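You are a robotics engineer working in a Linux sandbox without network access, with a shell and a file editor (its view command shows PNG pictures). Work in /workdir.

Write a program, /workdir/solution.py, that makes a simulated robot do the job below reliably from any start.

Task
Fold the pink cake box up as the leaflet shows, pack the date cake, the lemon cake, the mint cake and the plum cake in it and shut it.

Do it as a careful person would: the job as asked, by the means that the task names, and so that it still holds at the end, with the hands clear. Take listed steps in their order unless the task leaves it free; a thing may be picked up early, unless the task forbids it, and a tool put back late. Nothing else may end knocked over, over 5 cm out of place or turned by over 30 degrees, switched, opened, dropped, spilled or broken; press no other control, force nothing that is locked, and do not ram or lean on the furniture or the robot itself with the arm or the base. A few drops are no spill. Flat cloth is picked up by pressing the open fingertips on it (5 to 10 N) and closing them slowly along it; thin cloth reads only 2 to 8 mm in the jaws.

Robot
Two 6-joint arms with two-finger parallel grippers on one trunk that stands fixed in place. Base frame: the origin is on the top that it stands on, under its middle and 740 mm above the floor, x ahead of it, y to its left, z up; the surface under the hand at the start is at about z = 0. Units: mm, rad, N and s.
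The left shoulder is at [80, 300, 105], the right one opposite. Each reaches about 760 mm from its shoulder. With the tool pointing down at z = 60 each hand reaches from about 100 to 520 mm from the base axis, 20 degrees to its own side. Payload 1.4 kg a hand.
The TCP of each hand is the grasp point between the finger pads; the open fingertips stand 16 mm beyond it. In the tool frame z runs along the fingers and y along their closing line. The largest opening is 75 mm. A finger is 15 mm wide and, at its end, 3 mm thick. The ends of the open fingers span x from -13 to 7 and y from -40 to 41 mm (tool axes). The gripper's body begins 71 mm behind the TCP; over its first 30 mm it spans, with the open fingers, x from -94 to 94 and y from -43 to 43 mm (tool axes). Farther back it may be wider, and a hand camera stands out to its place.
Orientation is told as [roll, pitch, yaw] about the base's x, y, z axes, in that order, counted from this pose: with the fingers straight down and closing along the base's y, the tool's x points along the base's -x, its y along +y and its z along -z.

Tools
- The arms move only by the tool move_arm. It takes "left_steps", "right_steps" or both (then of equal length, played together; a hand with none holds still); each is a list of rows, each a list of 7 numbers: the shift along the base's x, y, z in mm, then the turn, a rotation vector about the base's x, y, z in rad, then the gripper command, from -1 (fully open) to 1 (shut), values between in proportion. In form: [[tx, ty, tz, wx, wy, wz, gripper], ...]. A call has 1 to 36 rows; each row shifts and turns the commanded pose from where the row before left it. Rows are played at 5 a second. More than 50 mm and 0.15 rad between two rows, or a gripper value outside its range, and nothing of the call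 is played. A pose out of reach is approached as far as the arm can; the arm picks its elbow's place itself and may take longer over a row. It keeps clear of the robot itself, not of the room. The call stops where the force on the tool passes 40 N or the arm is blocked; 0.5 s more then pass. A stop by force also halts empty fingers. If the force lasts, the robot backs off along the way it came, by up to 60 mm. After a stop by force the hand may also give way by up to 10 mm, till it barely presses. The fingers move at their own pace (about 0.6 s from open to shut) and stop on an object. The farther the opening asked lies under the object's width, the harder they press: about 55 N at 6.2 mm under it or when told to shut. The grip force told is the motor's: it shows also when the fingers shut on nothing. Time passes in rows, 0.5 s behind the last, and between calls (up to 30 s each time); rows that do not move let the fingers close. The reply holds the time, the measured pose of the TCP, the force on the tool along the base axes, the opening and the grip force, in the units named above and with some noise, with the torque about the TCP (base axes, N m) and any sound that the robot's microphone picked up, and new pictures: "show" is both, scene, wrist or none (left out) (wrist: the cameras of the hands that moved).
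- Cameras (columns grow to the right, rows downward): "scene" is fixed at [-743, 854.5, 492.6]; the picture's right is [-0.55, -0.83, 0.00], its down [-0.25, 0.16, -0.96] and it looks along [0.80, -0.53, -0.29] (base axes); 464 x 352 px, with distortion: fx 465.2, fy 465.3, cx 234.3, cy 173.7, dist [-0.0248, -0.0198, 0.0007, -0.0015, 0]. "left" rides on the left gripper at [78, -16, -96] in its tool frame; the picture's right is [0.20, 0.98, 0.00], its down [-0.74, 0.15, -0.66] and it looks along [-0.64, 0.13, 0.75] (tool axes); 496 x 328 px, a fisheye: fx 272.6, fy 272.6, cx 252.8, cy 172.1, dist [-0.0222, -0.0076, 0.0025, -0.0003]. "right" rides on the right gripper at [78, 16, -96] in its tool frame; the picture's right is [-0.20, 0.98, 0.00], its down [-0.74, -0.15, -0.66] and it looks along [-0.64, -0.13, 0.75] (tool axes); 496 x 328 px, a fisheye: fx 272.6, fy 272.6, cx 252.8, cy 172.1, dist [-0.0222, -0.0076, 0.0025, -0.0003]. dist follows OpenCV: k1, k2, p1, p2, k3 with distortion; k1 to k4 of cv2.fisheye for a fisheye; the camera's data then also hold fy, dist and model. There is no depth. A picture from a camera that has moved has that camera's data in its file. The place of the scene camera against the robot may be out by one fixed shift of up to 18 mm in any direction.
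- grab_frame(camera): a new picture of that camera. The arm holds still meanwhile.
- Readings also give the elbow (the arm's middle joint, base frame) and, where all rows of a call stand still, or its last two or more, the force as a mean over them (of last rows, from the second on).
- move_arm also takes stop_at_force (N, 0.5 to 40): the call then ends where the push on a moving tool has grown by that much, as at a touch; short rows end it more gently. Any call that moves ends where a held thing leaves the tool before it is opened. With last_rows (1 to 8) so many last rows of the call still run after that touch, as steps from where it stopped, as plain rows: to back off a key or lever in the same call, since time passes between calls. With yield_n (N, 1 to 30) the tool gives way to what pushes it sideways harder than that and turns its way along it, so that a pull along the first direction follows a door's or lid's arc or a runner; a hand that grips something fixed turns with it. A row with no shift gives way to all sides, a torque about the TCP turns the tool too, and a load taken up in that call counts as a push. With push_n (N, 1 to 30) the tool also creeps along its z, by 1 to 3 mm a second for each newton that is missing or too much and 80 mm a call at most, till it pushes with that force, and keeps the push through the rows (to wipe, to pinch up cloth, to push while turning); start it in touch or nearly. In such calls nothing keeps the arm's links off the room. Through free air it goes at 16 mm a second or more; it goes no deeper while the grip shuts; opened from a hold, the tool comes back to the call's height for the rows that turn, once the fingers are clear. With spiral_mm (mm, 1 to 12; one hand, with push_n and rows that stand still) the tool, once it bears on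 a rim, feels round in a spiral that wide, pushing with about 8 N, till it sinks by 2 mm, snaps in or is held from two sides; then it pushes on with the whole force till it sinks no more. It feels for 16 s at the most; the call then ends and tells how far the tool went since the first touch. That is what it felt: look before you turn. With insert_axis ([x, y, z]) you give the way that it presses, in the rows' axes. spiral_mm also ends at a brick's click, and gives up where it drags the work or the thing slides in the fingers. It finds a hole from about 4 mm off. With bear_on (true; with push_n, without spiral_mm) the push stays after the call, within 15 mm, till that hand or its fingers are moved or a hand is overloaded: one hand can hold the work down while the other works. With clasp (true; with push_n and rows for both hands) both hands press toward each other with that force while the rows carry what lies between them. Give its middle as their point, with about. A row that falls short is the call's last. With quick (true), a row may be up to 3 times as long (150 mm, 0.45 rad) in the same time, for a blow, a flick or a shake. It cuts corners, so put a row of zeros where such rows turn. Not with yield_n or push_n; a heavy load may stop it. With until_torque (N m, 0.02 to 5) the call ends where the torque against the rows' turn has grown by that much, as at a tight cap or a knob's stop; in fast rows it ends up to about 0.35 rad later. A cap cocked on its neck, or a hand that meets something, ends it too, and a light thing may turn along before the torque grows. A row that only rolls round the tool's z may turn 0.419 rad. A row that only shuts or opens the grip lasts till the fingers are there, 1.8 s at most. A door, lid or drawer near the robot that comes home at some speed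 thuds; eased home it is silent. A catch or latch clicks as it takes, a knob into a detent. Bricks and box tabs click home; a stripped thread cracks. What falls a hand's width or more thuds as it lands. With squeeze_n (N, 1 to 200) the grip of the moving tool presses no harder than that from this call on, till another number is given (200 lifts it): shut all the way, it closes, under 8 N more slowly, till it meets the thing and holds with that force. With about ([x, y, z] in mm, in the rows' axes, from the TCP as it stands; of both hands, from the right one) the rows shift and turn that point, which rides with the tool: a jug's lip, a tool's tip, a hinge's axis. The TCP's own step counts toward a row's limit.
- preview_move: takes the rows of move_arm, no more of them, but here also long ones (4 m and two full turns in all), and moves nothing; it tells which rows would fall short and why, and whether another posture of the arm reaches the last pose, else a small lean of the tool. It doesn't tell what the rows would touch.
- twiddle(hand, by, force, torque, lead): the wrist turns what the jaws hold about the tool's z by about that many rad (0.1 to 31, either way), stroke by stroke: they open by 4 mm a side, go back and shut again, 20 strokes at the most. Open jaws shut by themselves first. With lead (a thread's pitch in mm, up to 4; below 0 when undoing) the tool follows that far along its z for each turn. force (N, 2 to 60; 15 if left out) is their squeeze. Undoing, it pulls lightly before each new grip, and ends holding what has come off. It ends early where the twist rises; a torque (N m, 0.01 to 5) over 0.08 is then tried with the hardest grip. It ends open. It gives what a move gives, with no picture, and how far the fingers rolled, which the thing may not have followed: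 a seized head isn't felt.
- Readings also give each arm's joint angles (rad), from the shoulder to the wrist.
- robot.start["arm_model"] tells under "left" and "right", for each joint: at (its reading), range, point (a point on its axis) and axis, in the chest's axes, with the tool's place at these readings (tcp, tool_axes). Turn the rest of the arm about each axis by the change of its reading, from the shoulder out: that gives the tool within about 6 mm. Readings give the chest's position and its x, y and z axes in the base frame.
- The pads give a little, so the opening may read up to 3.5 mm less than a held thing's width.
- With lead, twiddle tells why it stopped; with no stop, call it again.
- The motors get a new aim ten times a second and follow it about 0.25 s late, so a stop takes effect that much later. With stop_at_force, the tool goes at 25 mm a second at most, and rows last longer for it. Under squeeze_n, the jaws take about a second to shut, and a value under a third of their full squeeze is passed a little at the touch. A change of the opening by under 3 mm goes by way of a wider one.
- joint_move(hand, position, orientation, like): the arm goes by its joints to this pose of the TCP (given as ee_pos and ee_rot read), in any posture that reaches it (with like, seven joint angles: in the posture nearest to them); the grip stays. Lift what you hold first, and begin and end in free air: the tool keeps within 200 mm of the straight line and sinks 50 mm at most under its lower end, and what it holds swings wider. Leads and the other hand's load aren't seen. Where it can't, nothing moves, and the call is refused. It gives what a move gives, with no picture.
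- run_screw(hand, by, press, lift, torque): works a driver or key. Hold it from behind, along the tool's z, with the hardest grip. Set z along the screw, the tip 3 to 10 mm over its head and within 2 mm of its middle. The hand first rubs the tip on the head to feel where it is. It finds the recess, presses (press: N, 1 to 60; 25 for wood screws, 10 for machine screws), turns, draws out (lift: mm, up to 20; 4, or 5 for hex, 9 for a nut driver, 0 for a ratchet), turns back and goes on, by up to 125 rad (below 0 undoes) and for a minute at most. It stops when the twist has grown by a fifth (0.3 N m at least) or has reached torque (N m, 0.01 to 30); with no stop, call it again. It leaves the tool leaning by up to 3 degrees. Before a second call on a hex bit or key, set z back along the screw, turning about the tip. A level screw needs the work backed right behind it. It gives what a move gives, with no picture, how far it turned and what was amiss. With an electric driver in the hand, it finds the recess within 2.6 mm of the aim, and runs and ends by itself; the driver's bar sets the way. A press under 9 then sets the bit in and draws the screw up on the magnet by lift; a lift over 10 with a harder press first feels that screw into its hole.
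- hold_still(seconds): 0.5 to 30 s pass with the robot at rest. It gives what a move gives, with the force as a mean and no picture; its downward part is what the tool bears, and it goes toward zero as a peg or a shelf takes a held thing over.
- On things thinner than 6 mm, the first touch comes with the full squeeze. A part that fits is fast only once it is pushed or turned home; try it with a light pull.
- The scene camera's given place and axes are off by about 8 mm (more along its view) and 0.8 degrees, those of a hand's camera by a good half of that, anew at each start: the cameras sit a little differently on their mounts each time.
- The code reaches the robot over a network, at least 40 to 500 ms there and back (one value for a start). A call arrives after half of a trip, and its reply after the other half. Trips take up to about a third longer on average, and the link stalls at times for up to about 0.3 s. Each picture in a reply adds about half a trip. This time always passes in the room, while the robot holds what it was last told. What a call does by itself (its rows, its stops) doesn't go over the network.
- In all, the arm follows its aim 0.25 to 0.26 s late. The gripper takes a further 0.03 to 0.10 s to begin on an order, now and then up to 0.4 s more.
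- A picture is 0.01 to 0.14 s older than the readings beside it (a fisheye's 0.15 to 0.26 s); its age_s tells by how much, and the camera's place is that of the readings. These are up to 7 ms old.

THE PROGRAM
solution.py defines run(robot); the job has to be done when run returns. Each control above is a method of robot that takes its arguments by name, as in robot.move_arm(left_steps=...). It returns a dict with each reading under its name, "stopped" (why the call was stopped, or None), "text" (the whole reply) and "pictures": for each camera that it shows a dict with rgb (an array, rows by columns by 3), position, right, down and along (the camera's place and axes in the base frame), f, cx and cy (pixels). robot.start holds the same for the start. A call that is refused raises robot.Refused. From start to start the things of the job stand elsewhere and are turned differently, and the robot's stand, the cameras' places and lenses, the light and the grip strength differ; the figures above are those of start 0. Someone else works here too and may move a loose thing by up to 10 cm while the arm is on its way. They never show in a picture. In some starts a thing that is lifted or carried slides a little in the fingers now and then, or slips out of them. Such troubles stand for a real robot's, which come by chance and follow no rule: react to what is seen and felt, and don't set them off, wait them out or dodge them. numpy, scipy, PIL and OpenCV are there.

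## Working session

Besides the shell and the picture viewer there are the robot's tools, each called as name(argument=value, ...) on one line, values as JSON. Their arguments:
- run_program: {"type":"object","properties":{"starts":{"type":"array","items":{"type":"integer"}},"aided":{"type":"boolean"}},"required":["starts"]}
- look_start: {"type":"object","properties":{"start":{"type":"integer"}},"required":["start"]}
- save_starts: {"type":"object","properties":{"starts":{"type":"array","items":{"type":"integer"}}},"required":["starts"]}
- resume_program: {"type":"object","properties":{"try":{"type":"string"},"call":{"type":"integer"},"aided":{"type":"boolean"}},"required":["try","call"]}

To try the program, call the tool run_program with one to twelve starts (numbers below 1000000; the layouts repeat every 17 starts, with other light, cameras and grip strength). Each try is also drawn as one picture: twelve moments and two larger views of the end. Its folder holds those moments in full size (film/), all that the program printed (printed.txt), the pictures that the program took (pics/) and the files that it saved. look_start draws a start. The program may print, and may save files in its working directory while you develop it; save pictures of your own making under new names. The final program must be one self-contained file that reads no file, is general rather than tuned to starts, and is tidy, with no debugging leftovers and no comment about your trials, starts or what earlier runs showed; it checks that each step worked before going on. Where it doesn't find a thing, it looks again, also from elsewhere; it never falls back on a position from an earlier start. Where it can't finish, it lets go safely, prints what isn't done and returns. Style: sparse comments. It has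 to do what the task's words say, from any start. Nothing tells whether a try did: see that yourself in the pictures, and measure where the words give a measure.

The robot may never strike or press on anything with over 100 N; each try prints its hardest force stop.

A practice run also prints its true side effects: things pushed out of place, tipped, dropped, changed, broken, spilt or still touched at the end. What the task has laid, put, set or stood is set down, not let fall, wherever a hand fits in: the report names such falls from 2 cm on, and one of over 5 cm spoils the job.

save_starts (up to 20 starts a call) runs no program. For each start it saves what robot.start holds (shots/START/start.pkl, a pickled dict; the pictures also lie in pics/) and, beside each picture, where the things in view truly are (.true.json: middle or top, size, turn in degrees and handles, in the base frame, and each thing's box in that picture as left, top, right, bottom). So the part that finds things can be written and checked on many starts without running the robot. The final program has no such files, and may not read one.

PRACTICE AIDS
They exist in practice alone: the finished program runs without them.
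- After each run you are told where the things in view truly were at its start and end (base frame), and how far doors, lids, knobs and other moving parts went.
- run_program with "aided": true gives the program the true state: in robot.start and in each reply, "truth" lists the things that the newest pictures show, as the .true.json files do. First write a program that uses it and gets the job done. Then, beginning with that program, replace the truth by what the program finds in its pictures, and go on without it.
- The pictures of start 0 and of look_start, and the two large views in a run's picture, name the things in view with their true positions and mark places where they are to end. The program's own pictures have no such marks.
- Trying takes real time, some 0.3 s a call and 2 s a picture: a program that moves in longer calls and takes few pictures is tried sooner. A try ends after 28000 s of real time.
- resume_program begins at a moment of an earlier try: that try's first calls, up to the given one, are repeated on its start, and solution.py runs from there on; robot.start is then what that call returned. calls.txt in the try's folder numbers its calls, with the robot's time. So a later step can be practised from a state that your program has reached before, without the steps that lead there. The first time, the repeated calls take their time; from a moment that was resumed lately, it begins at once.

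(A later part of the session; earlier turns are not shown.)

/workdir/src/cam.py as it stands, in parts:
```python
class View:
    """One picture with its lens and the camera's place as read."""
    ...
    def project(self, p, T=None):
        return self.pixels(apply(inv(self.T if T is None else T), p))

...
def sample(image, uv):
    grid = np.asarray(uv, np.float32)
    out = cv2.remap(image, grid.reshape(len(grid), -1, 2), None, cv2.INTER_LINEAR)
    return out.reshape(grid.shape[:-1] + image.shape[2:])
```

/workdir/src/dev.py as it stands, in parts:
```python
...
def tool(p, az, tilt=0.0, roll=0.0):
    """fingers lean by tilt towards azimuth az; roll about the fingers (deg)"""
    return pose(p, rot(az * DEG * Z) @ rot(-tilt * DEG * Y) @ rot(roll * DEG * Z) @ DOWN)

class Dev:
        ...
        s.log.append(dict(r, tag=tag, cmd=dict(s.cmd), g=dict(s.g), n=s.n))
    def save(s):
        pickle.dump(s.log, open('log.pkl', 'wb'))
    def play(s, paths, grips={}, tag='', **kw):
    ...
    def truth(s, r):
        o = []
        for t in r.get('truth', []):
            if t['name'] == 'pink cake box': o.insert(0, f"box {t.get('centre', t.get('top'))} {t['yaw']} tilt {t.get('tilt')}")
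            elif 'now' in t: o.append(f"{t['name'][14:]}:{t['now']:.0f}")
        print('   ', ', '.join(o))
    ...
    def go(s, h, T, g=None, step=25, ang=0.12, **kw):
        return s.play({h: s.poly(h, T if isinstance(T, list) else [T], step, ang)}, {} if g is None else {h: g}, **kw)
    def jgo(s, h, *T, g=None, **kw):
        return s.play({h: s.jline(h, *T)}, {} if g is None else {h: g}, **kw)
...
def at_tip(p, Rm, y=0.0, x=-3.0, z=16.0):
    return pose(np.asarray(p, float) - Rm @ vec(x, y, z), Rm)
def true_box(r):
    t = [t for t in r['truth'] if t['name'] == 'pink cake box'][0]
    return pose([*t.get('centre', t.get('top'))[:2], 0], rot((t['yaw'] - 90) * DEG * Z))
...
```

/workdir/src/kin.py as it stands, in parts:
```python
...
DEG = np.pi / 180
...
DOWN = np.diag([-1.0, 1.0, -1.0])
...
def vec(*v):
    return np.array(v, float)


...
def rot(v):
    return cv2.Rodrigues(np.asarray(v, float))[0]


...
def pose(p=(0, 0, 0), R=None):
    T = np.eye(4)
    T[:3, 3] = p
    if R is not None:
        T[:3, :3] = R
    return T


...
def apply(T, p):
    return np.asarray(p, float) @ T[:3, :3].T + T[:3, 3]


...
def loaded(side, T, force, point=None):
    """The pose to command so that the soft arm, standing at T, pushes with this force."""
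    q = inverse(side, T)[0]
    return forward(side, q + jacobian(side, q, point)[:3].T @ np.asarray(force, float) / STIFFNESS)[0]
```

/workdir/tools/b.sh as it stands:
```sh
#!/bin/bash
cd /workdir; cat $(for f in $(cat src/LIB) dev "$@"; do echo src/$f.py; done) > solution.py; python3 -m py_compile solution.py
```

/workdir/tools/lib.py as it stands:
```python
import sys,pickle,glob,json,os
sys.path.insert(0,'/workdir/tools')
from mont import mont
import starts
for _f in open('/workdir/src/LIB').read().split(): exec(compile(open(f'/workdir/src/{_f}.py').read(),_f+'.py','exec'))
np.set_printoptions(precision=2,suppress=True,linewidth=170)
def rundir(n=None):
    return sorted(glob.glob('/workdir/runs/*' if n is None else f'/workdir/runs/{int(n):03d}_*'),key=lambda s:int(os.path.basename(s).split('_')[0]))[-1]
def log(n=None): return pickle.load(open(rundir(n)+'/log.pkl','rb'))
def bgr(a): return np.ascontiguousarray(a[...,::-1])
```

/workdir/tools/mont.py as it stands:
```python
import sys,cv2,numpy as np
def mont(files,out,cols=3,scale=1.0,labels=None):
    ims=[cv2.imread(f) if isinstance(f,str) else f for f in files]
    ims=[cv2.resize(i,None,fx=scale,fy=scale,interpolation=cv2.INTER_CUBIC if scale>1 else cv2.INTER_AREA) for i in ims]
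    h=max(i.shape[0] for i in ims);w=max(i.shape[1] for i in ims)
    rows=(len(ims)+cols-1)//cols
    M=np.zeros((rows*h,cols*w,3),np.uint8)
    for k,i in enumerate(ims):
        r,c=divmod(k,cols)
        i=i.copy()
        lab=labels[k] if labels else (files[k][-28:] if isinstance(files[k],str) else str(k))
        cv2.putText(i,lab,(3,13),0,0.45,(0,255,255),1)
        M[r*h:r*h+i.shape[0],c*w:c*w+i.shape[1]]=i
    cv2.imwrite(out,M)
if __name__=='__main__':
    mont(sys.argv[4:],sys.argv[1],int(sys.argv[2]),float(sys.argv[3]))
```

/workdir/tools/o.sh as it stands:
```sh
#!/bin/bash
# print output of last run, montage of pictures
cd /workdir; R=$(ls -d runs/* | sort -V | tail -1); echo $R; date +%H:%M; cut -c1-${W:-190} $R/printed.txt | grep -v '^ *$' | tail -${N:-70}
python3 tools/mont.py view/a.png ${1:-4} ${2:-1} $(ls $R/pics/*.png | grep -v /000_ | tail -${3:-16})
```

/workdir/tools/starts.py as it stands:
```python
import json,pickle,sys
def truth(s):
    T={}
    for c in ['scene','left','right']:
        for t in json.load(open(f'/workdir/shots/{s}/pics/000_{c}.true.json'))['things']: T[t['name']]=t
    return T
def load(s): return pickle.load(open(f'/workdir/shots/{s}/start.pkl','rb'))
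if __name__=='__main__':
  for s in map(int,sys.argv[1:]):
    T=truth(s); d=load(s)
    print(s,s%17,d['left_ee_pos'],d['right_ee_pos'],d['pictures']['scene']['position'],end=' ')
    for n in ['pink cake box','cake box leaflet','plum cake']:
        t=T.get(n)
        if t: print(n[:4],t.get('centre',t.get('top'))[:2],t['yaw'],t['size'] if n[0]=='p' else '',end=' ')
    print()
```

View /workdir/view/a.png

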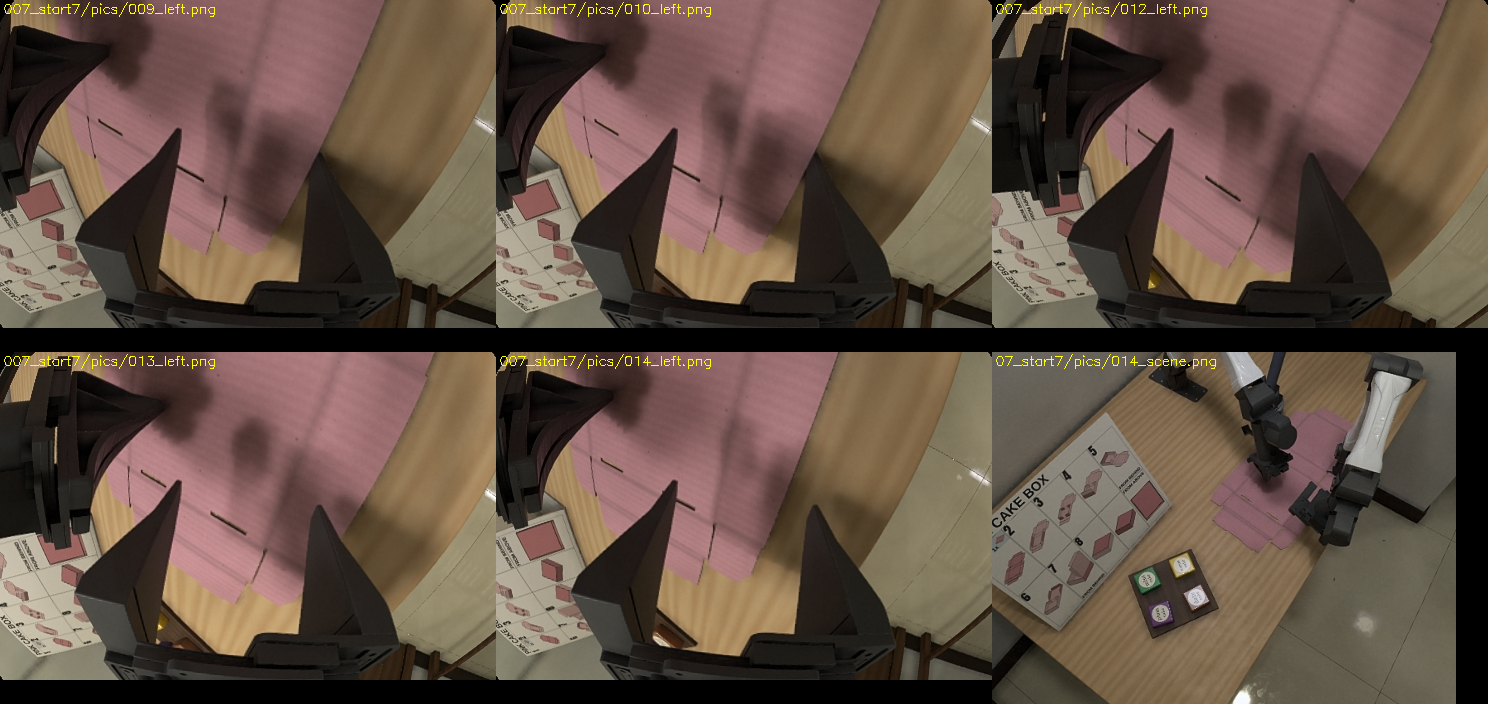

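```bash
cd /workdir; cat > src/t3.py <<'E'

def main(d):
    B = true_box(d.r)
    d.jgo(R, tool([330, -300, 120], 0), tool([200, -60, 120], 60), g=1)
    hp = apply(B, [10, -50, 3])
    hold = at_tip(hp, tool([0, 0, 0], 68, 25)[:3, :3])
    d.jgo(R, pose([0, 0, 40]) @ hold)
    d.go(R, [hold, loaded(R, hold, [0, 0, -18], hp)], step=10)
    def P(ang, rad, tilt, z=0, Fr=0, Ft=0):
        Rm = rot(-tilt * DEG * X) @ rot(yaw * DEG * Z) @ DOWN
        er = vec(0, np.cos(ang * DEG), np.sin(ang * DEG)); et = np.cross(X, er)
        p = vec(20, 81.5, z) + rad * er
        return loaded(L, B @ at_tip(p, Rm, ty, tx), B[:3, :3] @ (Ft * et - Fr * er), apply(B, p))
    for t, yaw, ty, tx, g in [(7, 0, 37.5, -3, -1), (45, 0, 37.5, -3, -1), (20, 0, -3, -3, 1), (45, 0, 0, -3, 1), (10, 90, 0, 3, 1)]:
        print('=====', t, yaw, ty)
        d.jgo(L, P(0, 60, t, 30), g=g)
        d.go(L, [P(0, 60, t, 0, 0, -2), P(0, 46, t, 0, 0, -2), P(0, 46, t, 0, 12, -2)], step=5)
        for z in [0, 3, 6]:
            d.go(L, P(0, 46, t, z, 12, 1), step=3)
        d.go(L, P(12, 46, t, 0, 12, 2), step=3, show='wrist')
        d.go(L, P(20, 75, t), step=10)
E
tools/b.sh t3
```

```text
(no output)
```

run_program(starts=[7], aided=true)

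```text
start 7: the program ran to its end; ended at 79 s after 38 calls; force stops 0; side effects: cake box is still touched; picture: runs/008_start7/film.png
truly, at the start (base frame, mm): pink cake box middle [223.0, 171.0, 2.0], turned 86.0 degrees; date cake middle [605.0, 178.0, 20.0], turned -116.0 degrees; pink cake box inside top [222.0, 171.0, 3.0], turned 86.0 degrees; lemon cake middle [560.0, 101.0, 20.0], turned -120.0 degrees; mint cake middle [637.0, 55.0, 20.0], turned -116.0 degrees; plum cake middle [683.0, 133.0, 20.0], turned -128.0 degrees; pink cake box right front ear middle [344.0, 268.0, 2.0], turned to -0.0 degrees (shut 90.0, open 0.0); pink cake box inner wall middle [388.0, 158.0, 2.0], turned to 0.0 degrees (shut 90.0, open 0.0); pink cake box wall top middle [361.0, 160.0, 2.0], turned to -0.0 degrees (shut 90.0, open 0.0); pink cake box front wall middle [334.0, 162.0, 2.0], turned to -0.0 degrees (shut 90.0, open 0.0); pink cake box right side middle [232.0, 276.0, 2.0], turned to 0.0 degrees (shut 90.0, open 0.0); pink cake box left front ear middle [327.0, 57.0, 2.0], turned to -0.0 degrees (shut 90.0, open 0.0); cake box leaflet middle [639.0, -145.0, 133.0], turned -179.0 degrees; pink cake box right back ear middle [122.0, 285.0, 2.0], turned to 0.0 degrees (shut 90.0, open 0.0); cake board middle [621.0, 117.0, 5.0], turned -120.0 degrees; pink cake box left side middle [215.0, 66.0, 2.0], turned to 0.0 degrees (shut 90.0, open 0.0)
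truly, at the end (base frame, mm): pink cake box middle [223.0, 169.0, 2.0], turned 85.0 degrees; date cake middle [605.0, 178.0, 20.0], turned -116.0 degrees; pink cake box inside top [222.0, 169.0, 3.0], turned 85.0 degrees; lemon cake middle [560.0, 101.0, 20.0], turned -120.0 degrees; mint cake middle [637.0, 55.0, 20.0], turned -116.0 degrees; plum cake middle [683.0, 133.0, 20.0], turned -128.0 degrees; pink cake box left side middle [215.0, 63.0, 2.0], turned to 0.1 degrees (shut 90.0, open 0.0); pink cake box right side middle [232.0, 274.0, 2.0], turned to 0.0 degrees (shut 90.0, open 0.0); pink cake box right front ear middle [344.0, 265.0, 2.0], turned to 0.0 degrees (shut 90.0, open 0.0); pink cake box front wall middle [334.0, 160.0, 2.0], turned to 0.0 degrees (shut 90.0, open 0.0); pink cake box back wall middle [113.0, 178.0, 2.0], turned to 0.1 degrees (shut 90.0, open 0.0); pink cake box left back ear middle [105.0, 73.0, 2.0], turned to 0.1 degrees (shut 90.0, open 0.0); pink cake box left front ear middle [327.0, 54.0, 2.0], turned to 0.0 degrees (shut 90.0, open 0.0); pink cake box right back ear middle [122.0, 283.0, 2.0], turned to 0.1 degrees (shut 90.0, open 0.0); pink cake box wall top middle [361.0, 158.0, 2.0], turned to -0.0 degrees (shut 90.0, open 0.0); pink cake box inner wall middle [388.0, 155.0, 2.0], turned to -0.0 degrees (shut 90.0, open 0.0)
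truly, parts that move: pink cake box right front ear turns from 90 (shut) to 0 (open) degrees: -0 at the start, -0 to -0 on the way, 0 at the end; pink cake box inner wall turns from 90 (shut) to 0 (open) degrees: 0 at the start, 0 to 0 on the way, -0 at the end; pink cake box wall top turns from 90 (shut) to 0 (open) degrees: -0 at the start, -0 to -0 on the way, -0 at the end; pink cake box front wall turns from 90 (shut) to 0 (open) degrees: -0 at the start, -0 to -0 on the way, 0 at the end; pink cake box right side turns from 90 (shut) to 0 (open) degrees: 0 at the start, 0 to 4.2 on the way, 0 at the end; pink cake box left front ear turns from 90 (shut) to 0 (open) degrees: -0 at the start, -0 to -0 on the way, 0 at the end; pink cake box right back ear turns from 90 (shut) to 0 (open) degrees: 0 at the start, 0 to 0.1 on the way, 0.1 at the end; pink cake box left side turns from 90 (shut) to 0 (open) degrees: 0 at the start, 0 to 0.1 on the way, 0.1 at the end
```

```bash
cd /workdir; W=130 tools/o.sh 3
```

```text
runs/008_start7
21:30
1  r p [199.3 -61.1 121. ] dp [-0.7 -1.1  1. ] dq [-0.2 -0.6  0.5 -0.2 -0.4 -0.2] F [-1.0, -1.8, -1.3] o 0.0 
2  r p [225.1 106.6  58.7] dp [-0.8 -5.   2.5] dq [-0.3 -0.7  0.4  0.9 -0.6  0.5] F [-0.2, -0.1, -0.5] o 0.0 
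3  r p [225.4 107.2  17.4] dp [24.4 57.5 60.4] dq [-0.2 -6.  -4.  -6.1  0.1 -0.2] F [-0.2, -1.0, 20.2] o 0.0 
===== 7 0 37.5
4  l p [248.9 278.9  49.9] dp [ 1.5  3.1 -0.6] dq [-0.4  0.5 -0.3 -0.1  0.7  0.2] F [1.8, 0.9, 0.5] o 75.1 
5  l p [247.9 260.7  20.8] dp [ 5.3 42.5 -7.3] dq [-1.5  0.  -0.7  1.  12.7 -3. ] F [2.1, 9.5, 3.3] o 75.1 
6  l p [247.8 260.8  20.9] dp [ 5.1 42.  -9.9] dq [-1.5  0.4 -0.3  0.3 12.5 -3. ] F [2.6, 10.0, 1.1] o 75.1 
7  l p [247.5 260.8  21.1] dp [  4.8  42.  -12.7] dq [-1.5  0.7  0.2 -0.4 12.5 -3. ] F [1.2, 9.0, -1.5] o 75.1 
8  l p [247.1 260.7  22.4] dp [  4.4  41.9 -14.4] dq [-1.5  0.9  0.6 -0.8 12.5 -3. ] F [1.2, 10.1, -2.2] o 75.1 
9  l p [247.3 259.9  25.1] dp [  4.6  42.9 -14.1] dq [-1.6  0.6  0.6 -0.8 12.6 -3.3] F [1.3, 10.1, -1.8] o 75.1 
    box [223.0, 170.0, 2.0] 85.0 tilt 0, right side:4, left side:0, right front ear:-0, front wall:0, back wall:0, left back ear:0
10  l p [246.  283.2  42.9] dp [-2.1 -3.  -3.2] dq [ 0.4  0.3  0.7 -0.5 -0.4  0.7] F [0.4, -0.8, -1.0] o 75.1 
===== 45 0 37.5
11  l p [248.3 295.4  65.6] dp [-0.5 -0.4 -2.2] dq [ 0.5 -0.6  0.5 -1.   0.6  0.7] F [-1.5, -1.6, -0.3] o 75.1 
12  l p [248.5 278.   42.5] dp [ 10.3  28.9 -18.8] dq [-1.4 -1.  -1.7 -4.7  7.9 -1.4] F [2.2, 10.7, 3.7] o 75.1 
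13  l p [248.5 277.7  42.8] dp [ 11.8  32.1 -26.4] dq [-1.4 -0.7 -1.5 -6.6  9.  -1.7] F [0.0, 10.9, 1.5] o 75.1 
14  l p [248.6 277.6  42.9] dp [ 11.7  31.9 -29.3] dq [-1.4 -0.3 -1.1 -7.3  9.  -1.7] F [0.6, 9.8, -0.5] o 75.1 
15  l p [248.4 277.4  43.2] dp [ 11.4  31.7 -32. ] dq [-1.3  0.1 -0.9 -7.9  9.  -1.7] F [0.6, 10.7, -0.8] o 75.1 
16  l p [248.8 276.9  44.1] dp [ 11.1  30.7 -30.9] dq [-1.5  0.5 -0.8 -7.4  8.7 -1.8] F [0.6, 10.4, -1.0] o 75.1 
    box [223.0, 170.0, 2.0] 85.0 tilt 0, right side:2, left side:0, right front ear:-0, front wall:0, back wall:0, left back ear:0
17  l p [249.7 302.1  63.9] dp [ 0.2 -4.2  0.4] dq [ 0.6 -0.4  0.6 -0.5 -0.7  0.8] F [-1.4, -1.7, -1.8] o 75.1 
===== 20 0 -3
18  l p [252.8 319.4  43.5] dp [ 2.4  0.2 -0.5] dq [-0.2  1.  -0.7  0.2 -0.5 -0.2] F [1.4, 0.8, -0.1] o 0.0 
19  l p [250.3 300.3  16.6] dp [ 17.2  36.  -10.5] dq [-1.3 -0.5 -1.6 -3.8  9.4 -2.4] F [0.7, 10.2, 1.8] o 0.0 
20  l p [250.2 300.1  16.7] dp [ 18.2  38.5 -15. ] dq [-1.3 -0.1 -1.2 -5.  10.3 -2.6] F [0.5, 10.0, 0.6] o 0.0 
21  l p [250.2 300.2  16.9] dp [ 18.1  38.6 -17.8] dq [-1.3  0.2 -0.8 -5.6 10.3 -2.6] F [0.3, 9.1, -1.6] o 0.0 
22  l p [250.3 299.9  18.2] dp [ 18.1  38.2 -19.5] dq [-1.3  0.6 -0.7 -6.  10.3 -2.6] F [0.7, 9.0, -1.2] o 0.0 
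23  l p [250.1 299.9  19.4] dp [ 17.3  38.2 -19.8] dq [-1.5  0.8 -0.7 -5.9 10.  -2.8] F [1.2, 9.3, -2.9] o 0.0 
    box [223.0, 169.0, 2.0] 85.0 tilt 0, right side:3, left side:0, right front ear:-0, front wall:0, back wall:0, left back ear:0
24  l p [250.4 326.   39.1] dp [-0.7 -3.7 -0.6] dq [ 0.4  0.1  0.2  0.  -0.6  0.4] F [-1.7, -1.8, -0.1] o 0.0 
===== 45 0 0
25  l p [250.2 322.3  40.1] dp [-0.4  0.  -1.2] dq [ 0.2 -0.6  0.5 -0.8  0.4  0.3] F [-2.0, -1.6, 0.7] o 0.0 
26  l p [250.5 304.7  15.4] dp [ 11.7  27.7 -16.2] dq [-1.5 -0.6 -1.9 -4.4  5.9 -1.4] F [1.0, 9.9, 3.1] o 0.0 
27  l p [250.6 304.3  15.8] dp [ 13.7  32.  -25. ] dq [-1.5 -0.3 -1.7 -6.7  7.2 -1.8] F [2.2, 9.8, -1.2] o 0.0 
28  l p [250.6 304.3  15.9] dp [ 13.5  31.9 -27.8] dq [-1.5  0.  -1.5 -7.3  7.2 -1.8] F [1.4, 10.1, -0.8] o 0.0 
29  l p [250.7 303.8  17.6] dp [ 13.5  31.4 -29.1] dq [-1.4  0.  -1.2 -7.8  7.2 -1.8] F [1.5, 11.3, -1.1] o 0.0 
30  l p [250.7 303.8  17.6] dp [ 12.6  30.2 -28.3] dq [-1.5  0.4 -1.1 -7.3  6.7 -1.9] F [0.6, 10.9, -2.0] o 0.0 
    box [223.0, 169.0, 2.0] 85.0 tilt 0, right side:3, left side:0, right front ear:-0, front wall:0, back wall:0, left back ear:0
31  l p [253.5 329.5  38.4] dp [ 2.2 -3.2  1.4] dq [ 0.5 -0.3  0.1 -0.1 -0.7  0.3] F [-0.4, -1.4, 0.7] o 0.0 
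===== 10 90 0
32  l p [254.5 315.7  45.8] dp [ 1.3 -0.8  0.6] dq [ 0.1  0.9 -0.7  0.4 -0.3 -0.3] F [0.6, 1.4, 1.3] o 0.0 
33  l p [233.9 264.1  28.5] dp [ 5.   2.8 -0. ] dq [ 0.   0.2 -0.7 -0.5  0.4  0. ] F [0.9, 1.1, 0.5] o 0.0 
34  l p [231.5 259.6  31.1] dp [ 0.9  0.9 -1.9] dq [ 0.4  0.5 -0.3 -0.3  0.6  0.1] F [1.6, 1.4, -0.3] o 0.0 
35  l p [230.5 259.8  32.3] dp [-0.3  1.  -3.7] dq [ 0.1  0.9 -0.  -0.4  0.6  0.1] F [-0.6, 0.3, -0.8] o 0.0 
36  l p [230.4 259.3  35.3] dp [-0.5  0.5 -3.7] dq [ 0.3  0.8  0.1 -0.6  0.6  0.1] F [0.1, 0.7, -1.1] o 0.0 
37  l p [229.5 259.   37.2] dp [-0.5  0.1 -3.3] dq [ 0.1  0.8  0.3 -0.6  0.2 -0.1] F [-0.6, 1.8, -1.8] o 0.0 
    box [223.0, 169.0, 2.0] 85.0 tilt 0, right side:0, left side:0, right back ear:0, right front ear:0, front wall:0, back wall:0
38  l p [251.8 324.3  41.3] dp [-2.2 -2.6  0.4] dq [ 0.  -0.   0.2  0.6 -0.4  0.2] F [0.7, -0.4, -0.7] o 0.0 
```

View /workdir/view/a.png

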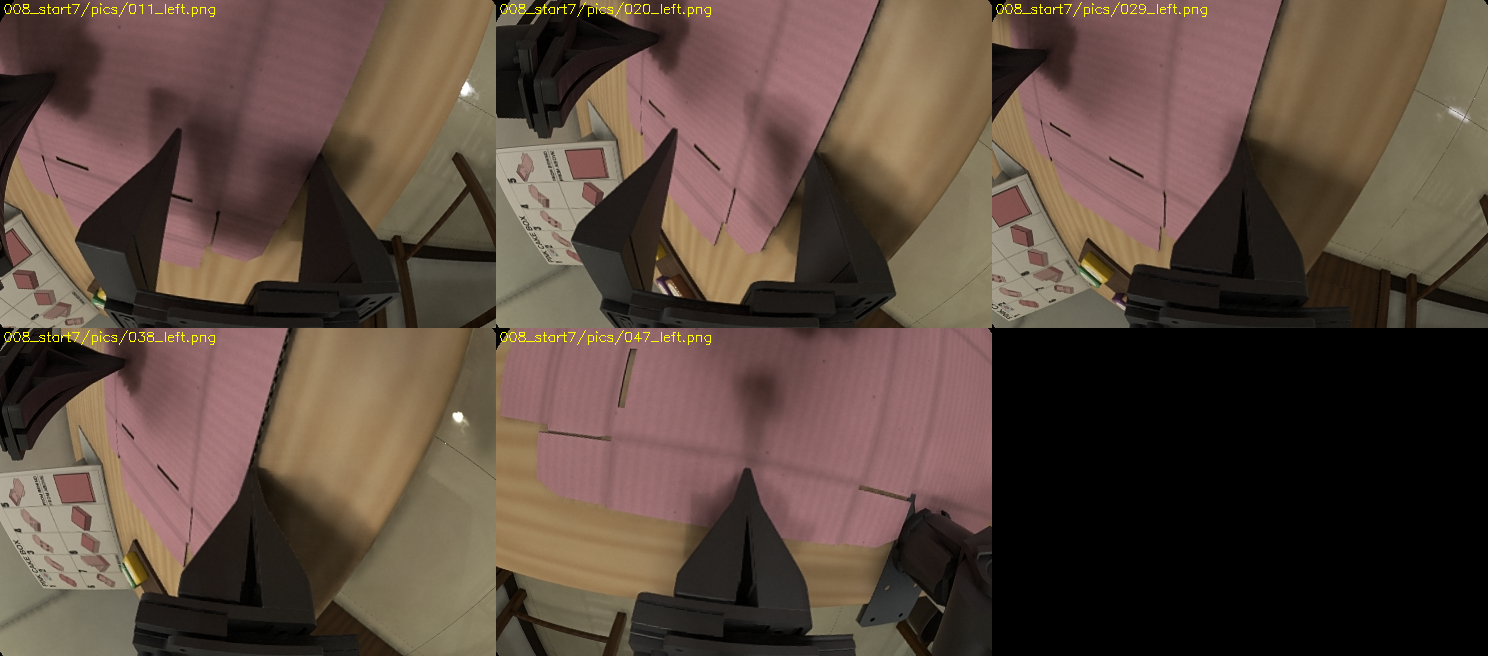

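```bash
cd /workdir; python3 - <<'E'
s=open('src/dev.py').read()
s=s.replace("    def save(s):","""    def resume(s, run, n):
        import glob
        lg = pickle.load(open(glob.glob(f'/workdir/runs/{run:03d}_*')[0] + '/log.pkl', 'rb'))
        e = [e for e in lg if e['n'] == n][0]
        s.cmd, s.g, s.n = dict(e['cmd']), dict(e['g']), n
    def save(s):""")
s=s.replace("""elif 'now' in t: o""","""elif 'now' in t and abs(t['now']) > 0.9: o""")
open('src/dev.py','w').write(s)
E
cat > src/t3.py <<'E'

def main(d):
    B = true_box(d.r)
    d.jgo(R, tool([330, -300, 120], 0), tool([200, -60, 120], 60), g=1)
    hp = apply(B, [10, -60, 3])
    hold = at_tip(hp, tool([0, 0, 0], 68, 30)[:3, :3])
    d.jgo(R, pose([0, 0, 40]) @ hold)
    d.go(R, [hold, loaded(R, hold, [0, 0, -18], hp)], step=10)
    def P(ang, rad, tilt, z=0, Fr=0, Ft=0):
        Rm = rot(-tilt * DEG * X) @ rot(yaw * DEG * Z) @ DOWN
        er = vec(0, np.cos(ang * DEG), np.sin(ang * DEG)); et = np.cross(X, er)
        p = vec(20, 81.5, z) + rad * er
        return loaded(L, B @ at_tip(p, Rm, ty, tx), B[:3, :3] @ (Ft * et - Fr * er), apply(B, p))
    t, yaw, ty, tx, g = (10, 0, 37.5, -3, -1)
    d.jgo(L, P(0, 60, t, 30), g=g)
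    d.go(L, [P(0, 60, t, 0, 0, -2), P(0, 46, t, 0, 0, -2), P(0, 46, t, 0, 12, -2)], step=5)
    d.go(L, P(5, 46, t, 0, 12, 1), step=2)
    for a in [12, 18, 25, 32, 40, 50]:
        d.go(L, P(a, 46, t, 0, 12, 2), step=2, show='wrist')
    d.go(L, P(50, 46, t, 0, 3, 2), step=3, show='wrist')
    d.go(L, P(30, 75, t), step=10, show='both')
E
tools/b.sh t3
```

```text
(no output)
```

run_program(starts=[7], aided=true)

```text
start 7: the program ran to its end; ended at 29 s after 14 calls; force stops 0; side effects: cake box is still touched; picture: runs/009_start7/film.png
truly, at the start (base frame, mm): pink cake box middle [223.0, 171.0, 2.0], turned 86.0 degrees; date cake middle [605.0, 178.0, 20.0], turned -116.0 degrees; pink cake box inside top [222.0, 171.0, 3.0], turned 86.0 degrees; lemon cake middle [560.0, 101.0, 20.0], turned -120.0 degrees; mint cake middle [637.0, 55.0, 20.0], turned -116.0 degrees; plum cake middle [683.0, 133.0, 20.0], turned -128.0 degrees; pink cake box right front ear middle [344.0, 268.0, 2.0], turned to -0.0 degrees (shut 90.0, open 0.0); pink cake box inner wall middle [388.0, 158.0, 2.0], turned to 0.0 degrees (shut 90.0, open 0.0); pink cake box wall top middle [361.0, 160.0, 2.0], turned to -0.0 degrees (shut 90.0, open 0.0); pink cake box front wall middle [334.0, 162.0, 2.0], turned to -0.0 degrees (shut 90.0, open 0.0); pink cake box right side middle [232.0, 276.0, 2.0], turned to 0.0 degrees (shut 90.0, open 0.0); pink cake box left front ear middle [327.0, 57.0, 2.0], turned to -0.0 degrees (shut 90.0, open 0.0); cake box leaflet middle [639.0, -145.0, 133.0], turned -179.0 degrees; pink cake box right back ear middle [122.0, 285.0, 2.0], turned to 0.0 degrees (shut 90.0, open 0.0); cake board middle [621.0,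 117.0, 5.0], turned -120.0 degrees; pink cake box left side middle [215.0, 66.0, 2.0], turned to 0.0 degrees (shut 90.0, open 0.0)
truly, at the end (base frame, mm): pink cake box middle [224.0, 169.0, 2.0], turned 85.0 degrees; date cake middle [605.0, 178.0, 20.0], turned -116.0 degrees; pink cake box inside top [222.0, 169.0, 3.0], turned 85.0 degrees; lemon cake middle [560.0, 101.0, 20.0], turned -120.0 degrees; mint cake middle [637.0, 55.0, 20.0], turned -116.0 degrees; plum cake middle [683.0, 133.0, 20.0], turned -128.0 degrees; pink cake box left side middle [215.0, 64.0, 2.0], turned to 0.2 degrees (shut 90.0, open 0.0); pink cake box right side middle [233.0, 274.0, 2.0], turned to -0.0 degrees (shut 90.0, open 0.0); pink cake box right front ear middle [345.0, 264.0, 2.0], turned to -0.0 degrees (shut 90.0, open 0.0); pink cake box left back ear middle [105.0, 74.0, 2.0], turned to 0.1 degrees (shut 90.0, open 0.0); pink cake box left front ear middle [327.0, 54.0, 2.0], turned to 0.0 degrees (shut 90.0, open 0.0); pink cake box back wall middle [114.0, 179.0, 2.0], turned to 0.1 degrees (shut 90.0, open 0.0); pink cake box front wall middle [334.0, 159.0, 2.0], turned to 0.0 degrees (shut 90.0, open 0.0); pink cake box right back ear middle [124.0, 284.0, 2.0], turned to 0.0 degrees (shut 90.0, open 0.0); pink cake box wall top middle [362.0, 157.0, 2.0], turned to -0.0 degrees (shut 90.0, open 0.0); pink cake box inner wall middle [389.0, 154.0, 2.0], turned to -0.0 degrees (shut 90.0, open 0.0)
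truly, parts that move: pink cake box right front ear turns from 90 (shut) to 0 (open) degrees: -0 at the start, -0 to -0 on the way, -0 at the end; pink cake box inner wall turns from 90 (shut) to 0 (open) degrees: 0 at the start, 0 to 0 on the way, -0 at the end; pink cake box wall top turns from 90 (shut) to 0 (open) degrees: -0 at the start, -0 to -0 on the way, -0 at the end; pink cake box front wall turns from 90 (shut) to 0 (open) degrees: -0 at the start, -0 to -0 on the way, 0 at the end; pink cake box right side turns from 90 (shut) to 0 (open) degrees: 0 at the start, 0 to 10.3 on the way, -0 at the end; pink cake box left front ear turns from 90 (shut) to 0 (open) degrees: -0 at the start, -0 to -0 on the way, 0 at the end; pink cake box right back ear turns from 90 (shut) to 0 (open) degrees: 0 at the start, 0 to 0 on the way, 0 at the end; pink cake box left side turns from 90 (shut) to 0 (open) degrees: 0 at the start, 0 to 0.2 on the way, 0.2 at the end
```

```bash
cd /workdir; W=130 tools/o.sh 4 0.7
```

```text
runs/009_start7
21:32
1  r p [199.3 -61.1 121. ] dp [-0.7 -1.1  1. ] dq [-0.2 -0.6  0.5 -0.2 -0.4 -0.2] F [-1.0, -1.8, -1.3] o 0.0 
2  r p [225.8 100.7  63.2] dp [1.  0.1 7.8] dq [-0.3 -0.8 -0.5  0.8 -0.3  0.4] F [-0.4, -0.2, 0.4] o 0.0 
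3  r p [224.3  95.1  15.6] dp [29.1 66.5 62.2] dq [-0.1 -5.8 -4.1 -8.1  0.2 -0.2] F [0.0, -1.6, 19.7] o 0.0 
4  l p [248.6 278.5  51.3] dp [ 1.2  1.6 -1. ] dq [-0.2  0.6 -0.2 -0.1  0.4 -0.1] F [1.8, 0.1, 0.5] o 75.1 
5  l p [248.  261.6  22.9] dp [ 7.5 41.5 -8.6] dq [-1.6 -0.3 -0.5  0.  12.5 -3. ] F [1.4, 10.2, 3.3] o 75.1 
6  l p [247.2 261.7  23.5] dp [  6.6  41.8 -13.9] dq [-1.7  0.3  0.3 -1.1 12.4 -3.1] F [0.9, 10.2, -0.2] o 75.1 
7  l p [247.2 261.1  26.1] dp [  6.6  42.4 -16.6] dq [-1.7  0.8  0.6 -1.5 12.6 -3.3] F [0.9, 10.7, -1.8] o 75.1 
    box [223.0, 170.0, 2.0] 85.0 tilt 0, right side:3
8  l p [247.4 260.5  29.2] dp [  6.5  42.7 -16.8] dq [-1.8  0.8  0.7 -1.6 12.5 -3.4] F [1.9, 11.6, -2.5] o 75.1 
    box [224.0, 170.0, 2.0] 85.0 tilt 0, right side:6
9  l p [248.1 258.8  32.5] dp [  6.7  42.1 -16.9] dq [-1.9  0.8  0.7 -1.7 12.2 -3.7] F [1.1, 10.4, -3.0] o 75.1 
    box [224.0, 169.0, 2.0] 85.0 tilt 0, right side:10
10  l p [242.  222.1  46.6] dp [-0.   6.4 -5.8] dq [-0.4  0.2  0.8 -0.8  1.6 -0.8] F [0.9, 1.0, -0.1] o 75.1 
    box [224.0, 169.0, 2.0] 85.0 tilt 0
11  l p [240.4 216.6  50.2] dp [-2.4  2.1 -4.9] dq [-0.3  0.3  0.9 -0.6  0.2 -0.4] F [-1.1, 0.6, -1.0] o 75.1 
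    box [224.0, 169.0, 2.0] 85.0 tilt 0
12  l p [242.  214.7  54.5] dp [-1.8  1.6 -3.1] dq [-0.6  0.5  0.6 -0.2 -0.4 -0.5] F [-0.1, 0.3, -1.5] o 75.1 
    box [224.0, 169.0, 2.0] 85.0 tilt 0
13  l p [241.8 233.4  55.8] dp [-3.  -0.5 -3.1] dq [-0.1  0.1  0.8 -0.4 -0.4  0.1] F [-1.2, -0.4, -1.1] o 75.1 
    box [224.0, 169.0, 2.0] 85.0 tilt 0
14  l p [245.1 281.1  57.7] dp [-2.7 -0.7 -2.1] dq [-0.1 -0.4  0.9 -0.5 -0.4 -0.1] F [-0.6, -0.4, -0.8] o 75.1 
    box [224.0, 169.0, 2.0] 85.0 tilt 0
```

View /workdir/view/a.png

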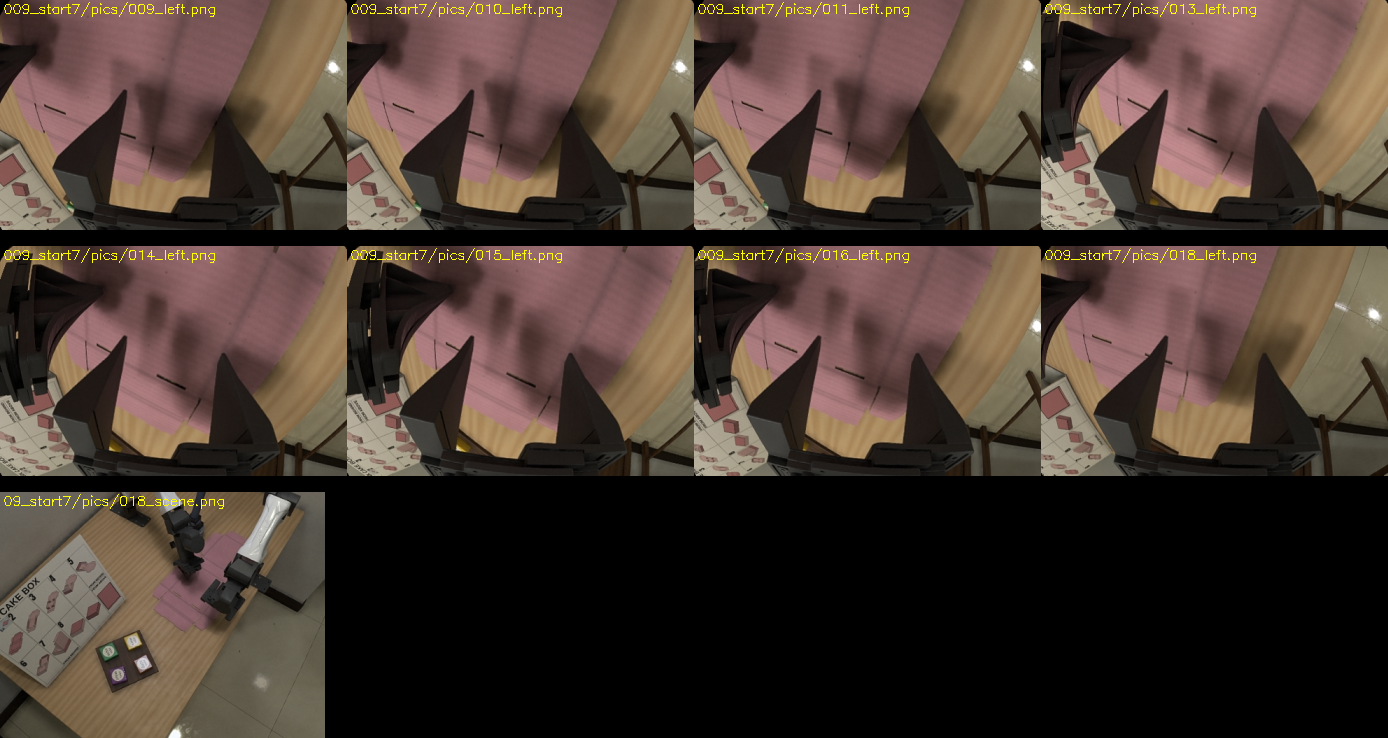

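```bash
cd /workdir; python3 - <<'E'
import sys; sys.path.insert(0,'tools')
from lib import *
S=2.8
xs=np.arange(-300,1000,S);ys=np.arange(500,-750,-S)
G=np.stack([*np.meshgrid(xs,ys),np.full((len(ys),len(xs)),0.)],-1)
ims=[];lab=[]
px=lambda p:(int((p[0]+300)/S),int((500-p[1])/S))
for s in [0,2,37,4,5,6,7,8,9,10,11,12,30,14,15,16]:
    d=starts.load(s); v=View(d['pictures']['scene'])
    im=cv2.convertScaleAbs(bgr(sample(v.rgb,v.project(G))),alpha=1.3)
    for x in range(-200,1000,100):
        for y in range(-700,500,100): cv2.circle(im,px((x,y)),1,(0,255,0),-1)
    for p in [(0,0),(60,300),(60,-300)]: cv2.circle(im,px(p),int(45/S),(255,255,0),1)
    t=starts.truth(s).get('cake box leaflet')
    if t:
        B=pose(t['centre'],rot(t['yaw']*DEG*Z)); cv2.polylines(im,[np.array([px(p) for p in apply(B,[[210,96,0],[-210,96,0],[-210,-96,0],[210,-96,0]])])],True,(0,0,255))
    ims.append(im);lab.append(str(s))
mont(ims,'view/a.png',4,labels=lab)
E
```

```text
(no output)
```

View /workdir/view/a.png

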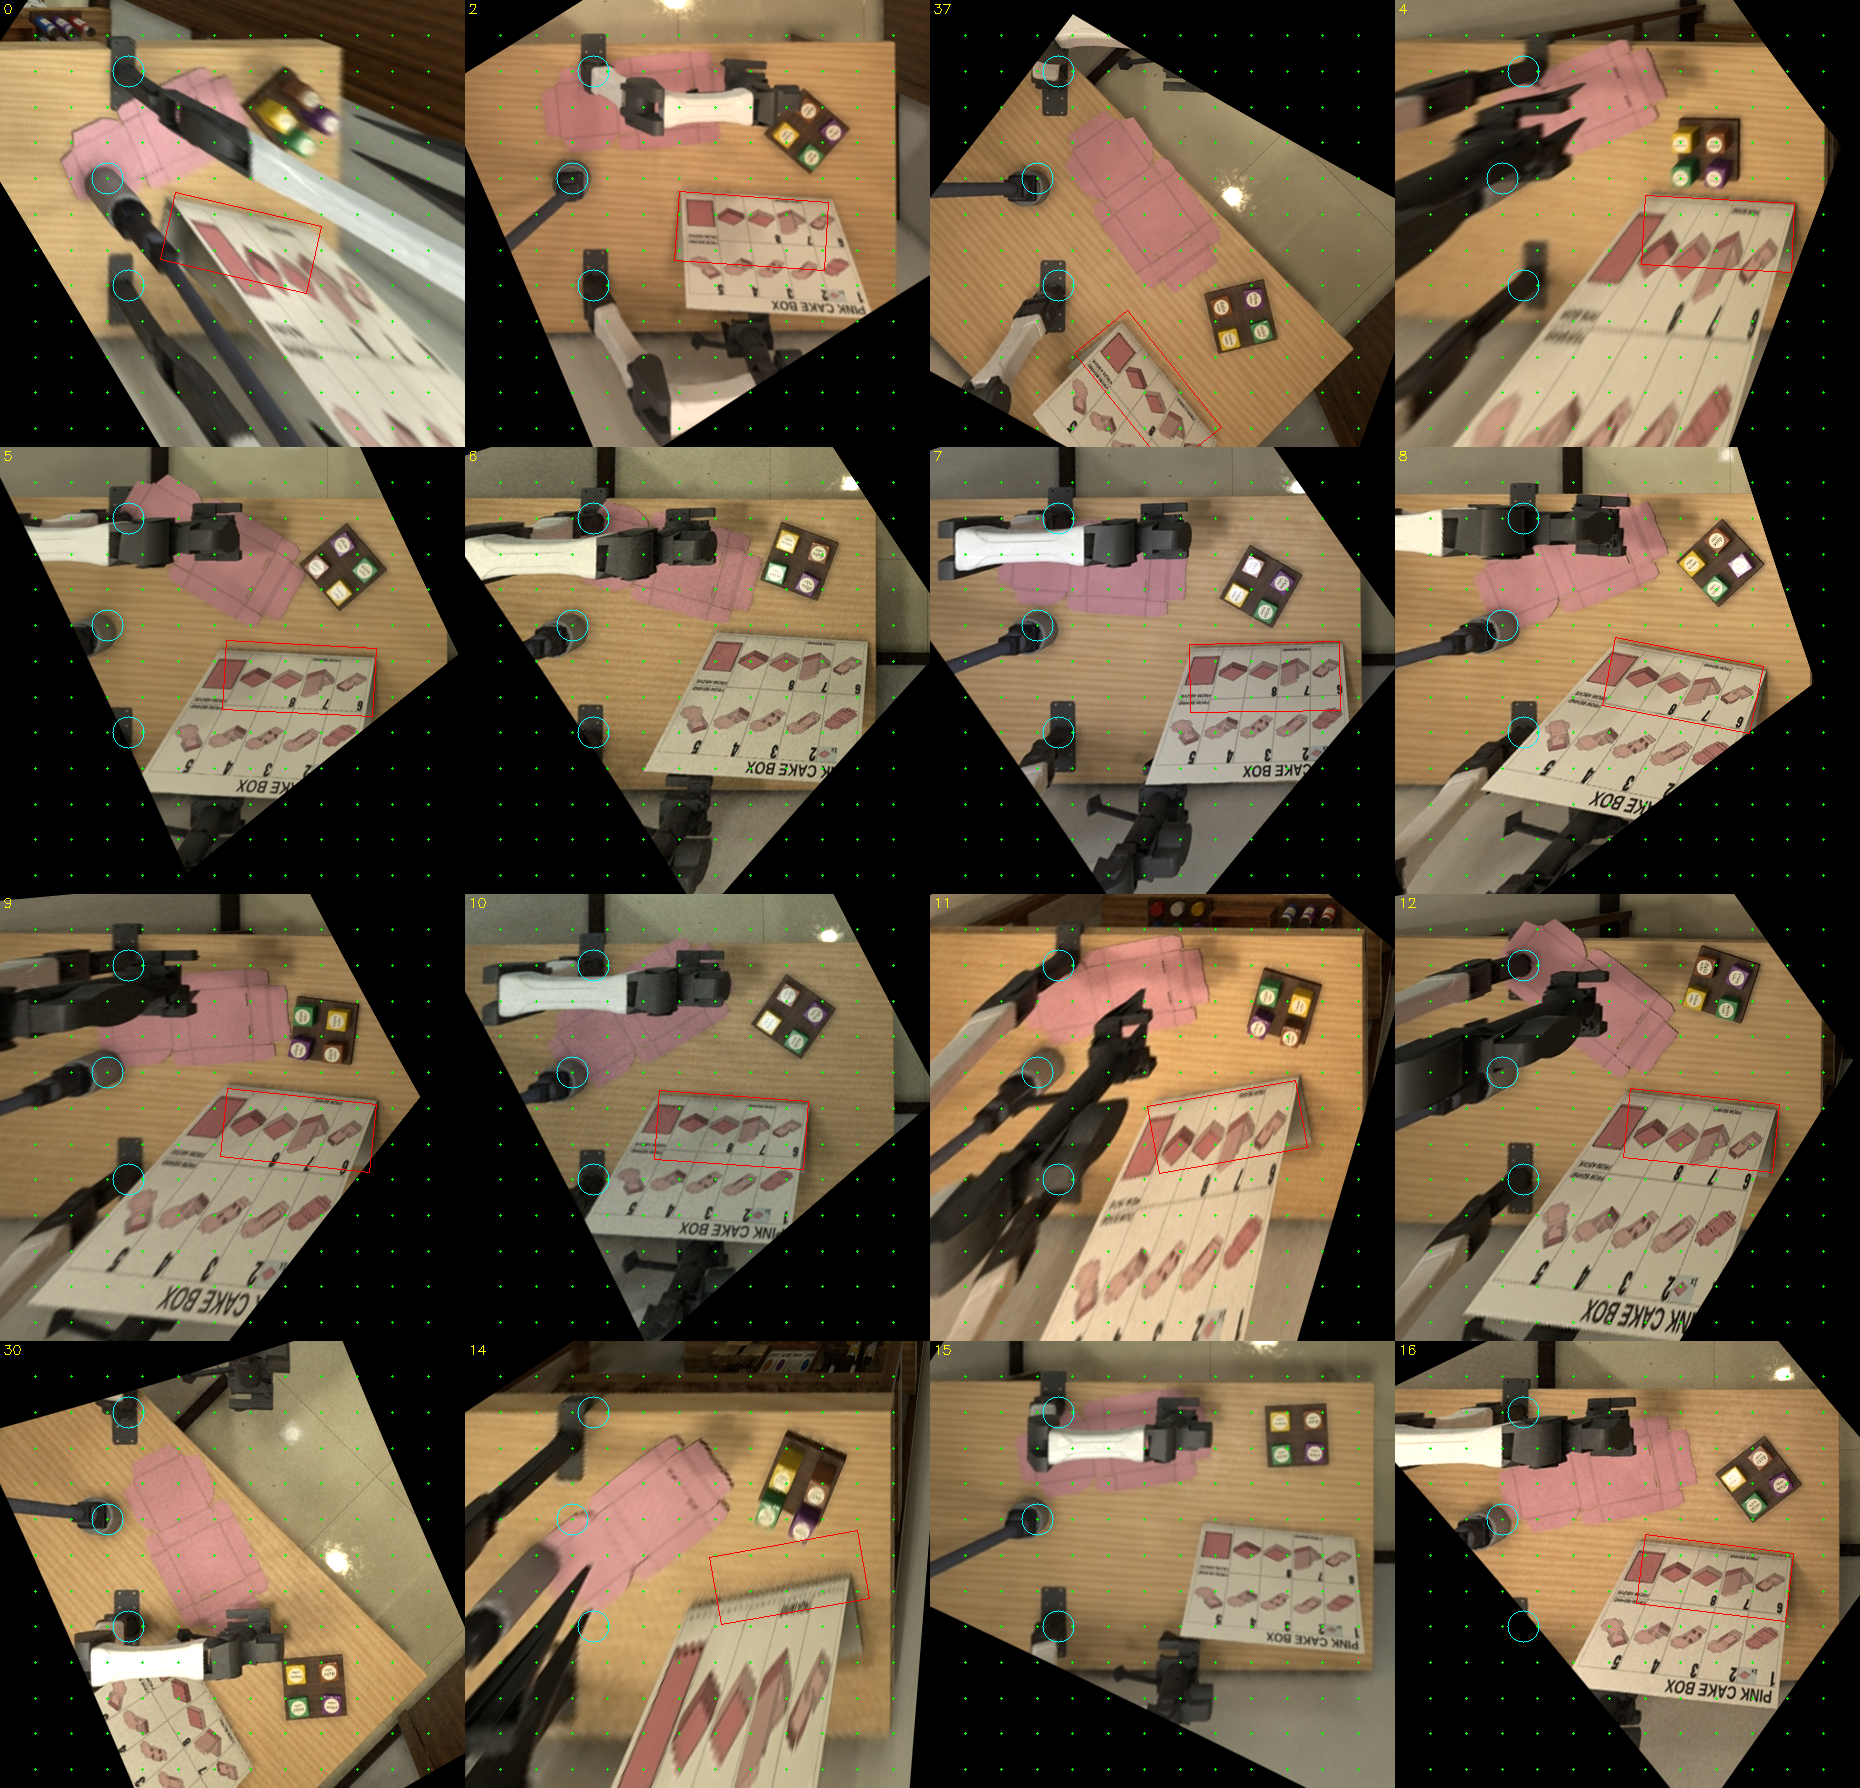

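```bash
cd /workdir; cat > src/t3.py <<'E'

def main(d):
    B = true_box(d.r)
    d.jgo(R, tool([330, -300, 120], 0), tool([200, -60, 120], 60), g=1)
    hp = apply(B, [15, -25, 3])
    hold = at_tip(hp, tool([0, 0, 0], 68, 35)[:3, :3])
    d.jgo(R, pose([0, 0, 40]) @ hold)
    d.go(R, [hold, loaded(R, hold, [0, 0, -22], hp)], step=10)
    def P(ang, rad, tilt, z=0, Fr=0, Ft=0):
        Rm = rot(-tilt * DEG * X) @ rot(yaw * DEG * Z) @ DOWN
        er = vec(0, np.cos(ang * DEG), np.sin(ang * DEG)); et = np.cross(X, er)
        p = vec(20, 81.5, z) + rad * er
        return loaded(L, B @ at_tip(p, Rm, ty, tx), B[:3, :3] @ (Ft * et - Fr * er), apply(B, p))
    t, yaw, ty, tx, g = (8, 0, 37.5, -3, -1)
    for top in [20, 30, 45, 60]:
        d.jgo(L, P(0, 60, t, 30), g=g)
        d.go(L, [P(0, 60, t, 0, 0, -2), P(0, 46, t, 0, 0, -2), P(0, 46, t, 0, 15, -2)], step=5)
        d.play({L: [P(a, 46, t - a / 2, 0, 15, 3) for a in np.linspace(3, top, 6)] + [P(top - 2 * i, 46 + 3 * i, t - top / 2, 0, 15 - 5 * i, 3 - i) for i in (1, 2, 3)]})
        r = d.go(L, P(10, 75, t), step=10, show='wrist')
        if [t['now'] for t in r['truth'] if t['name'].endswith('right side')][0] > 12: break
E
tools/b.sh t3
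```

```text
(no output)
```

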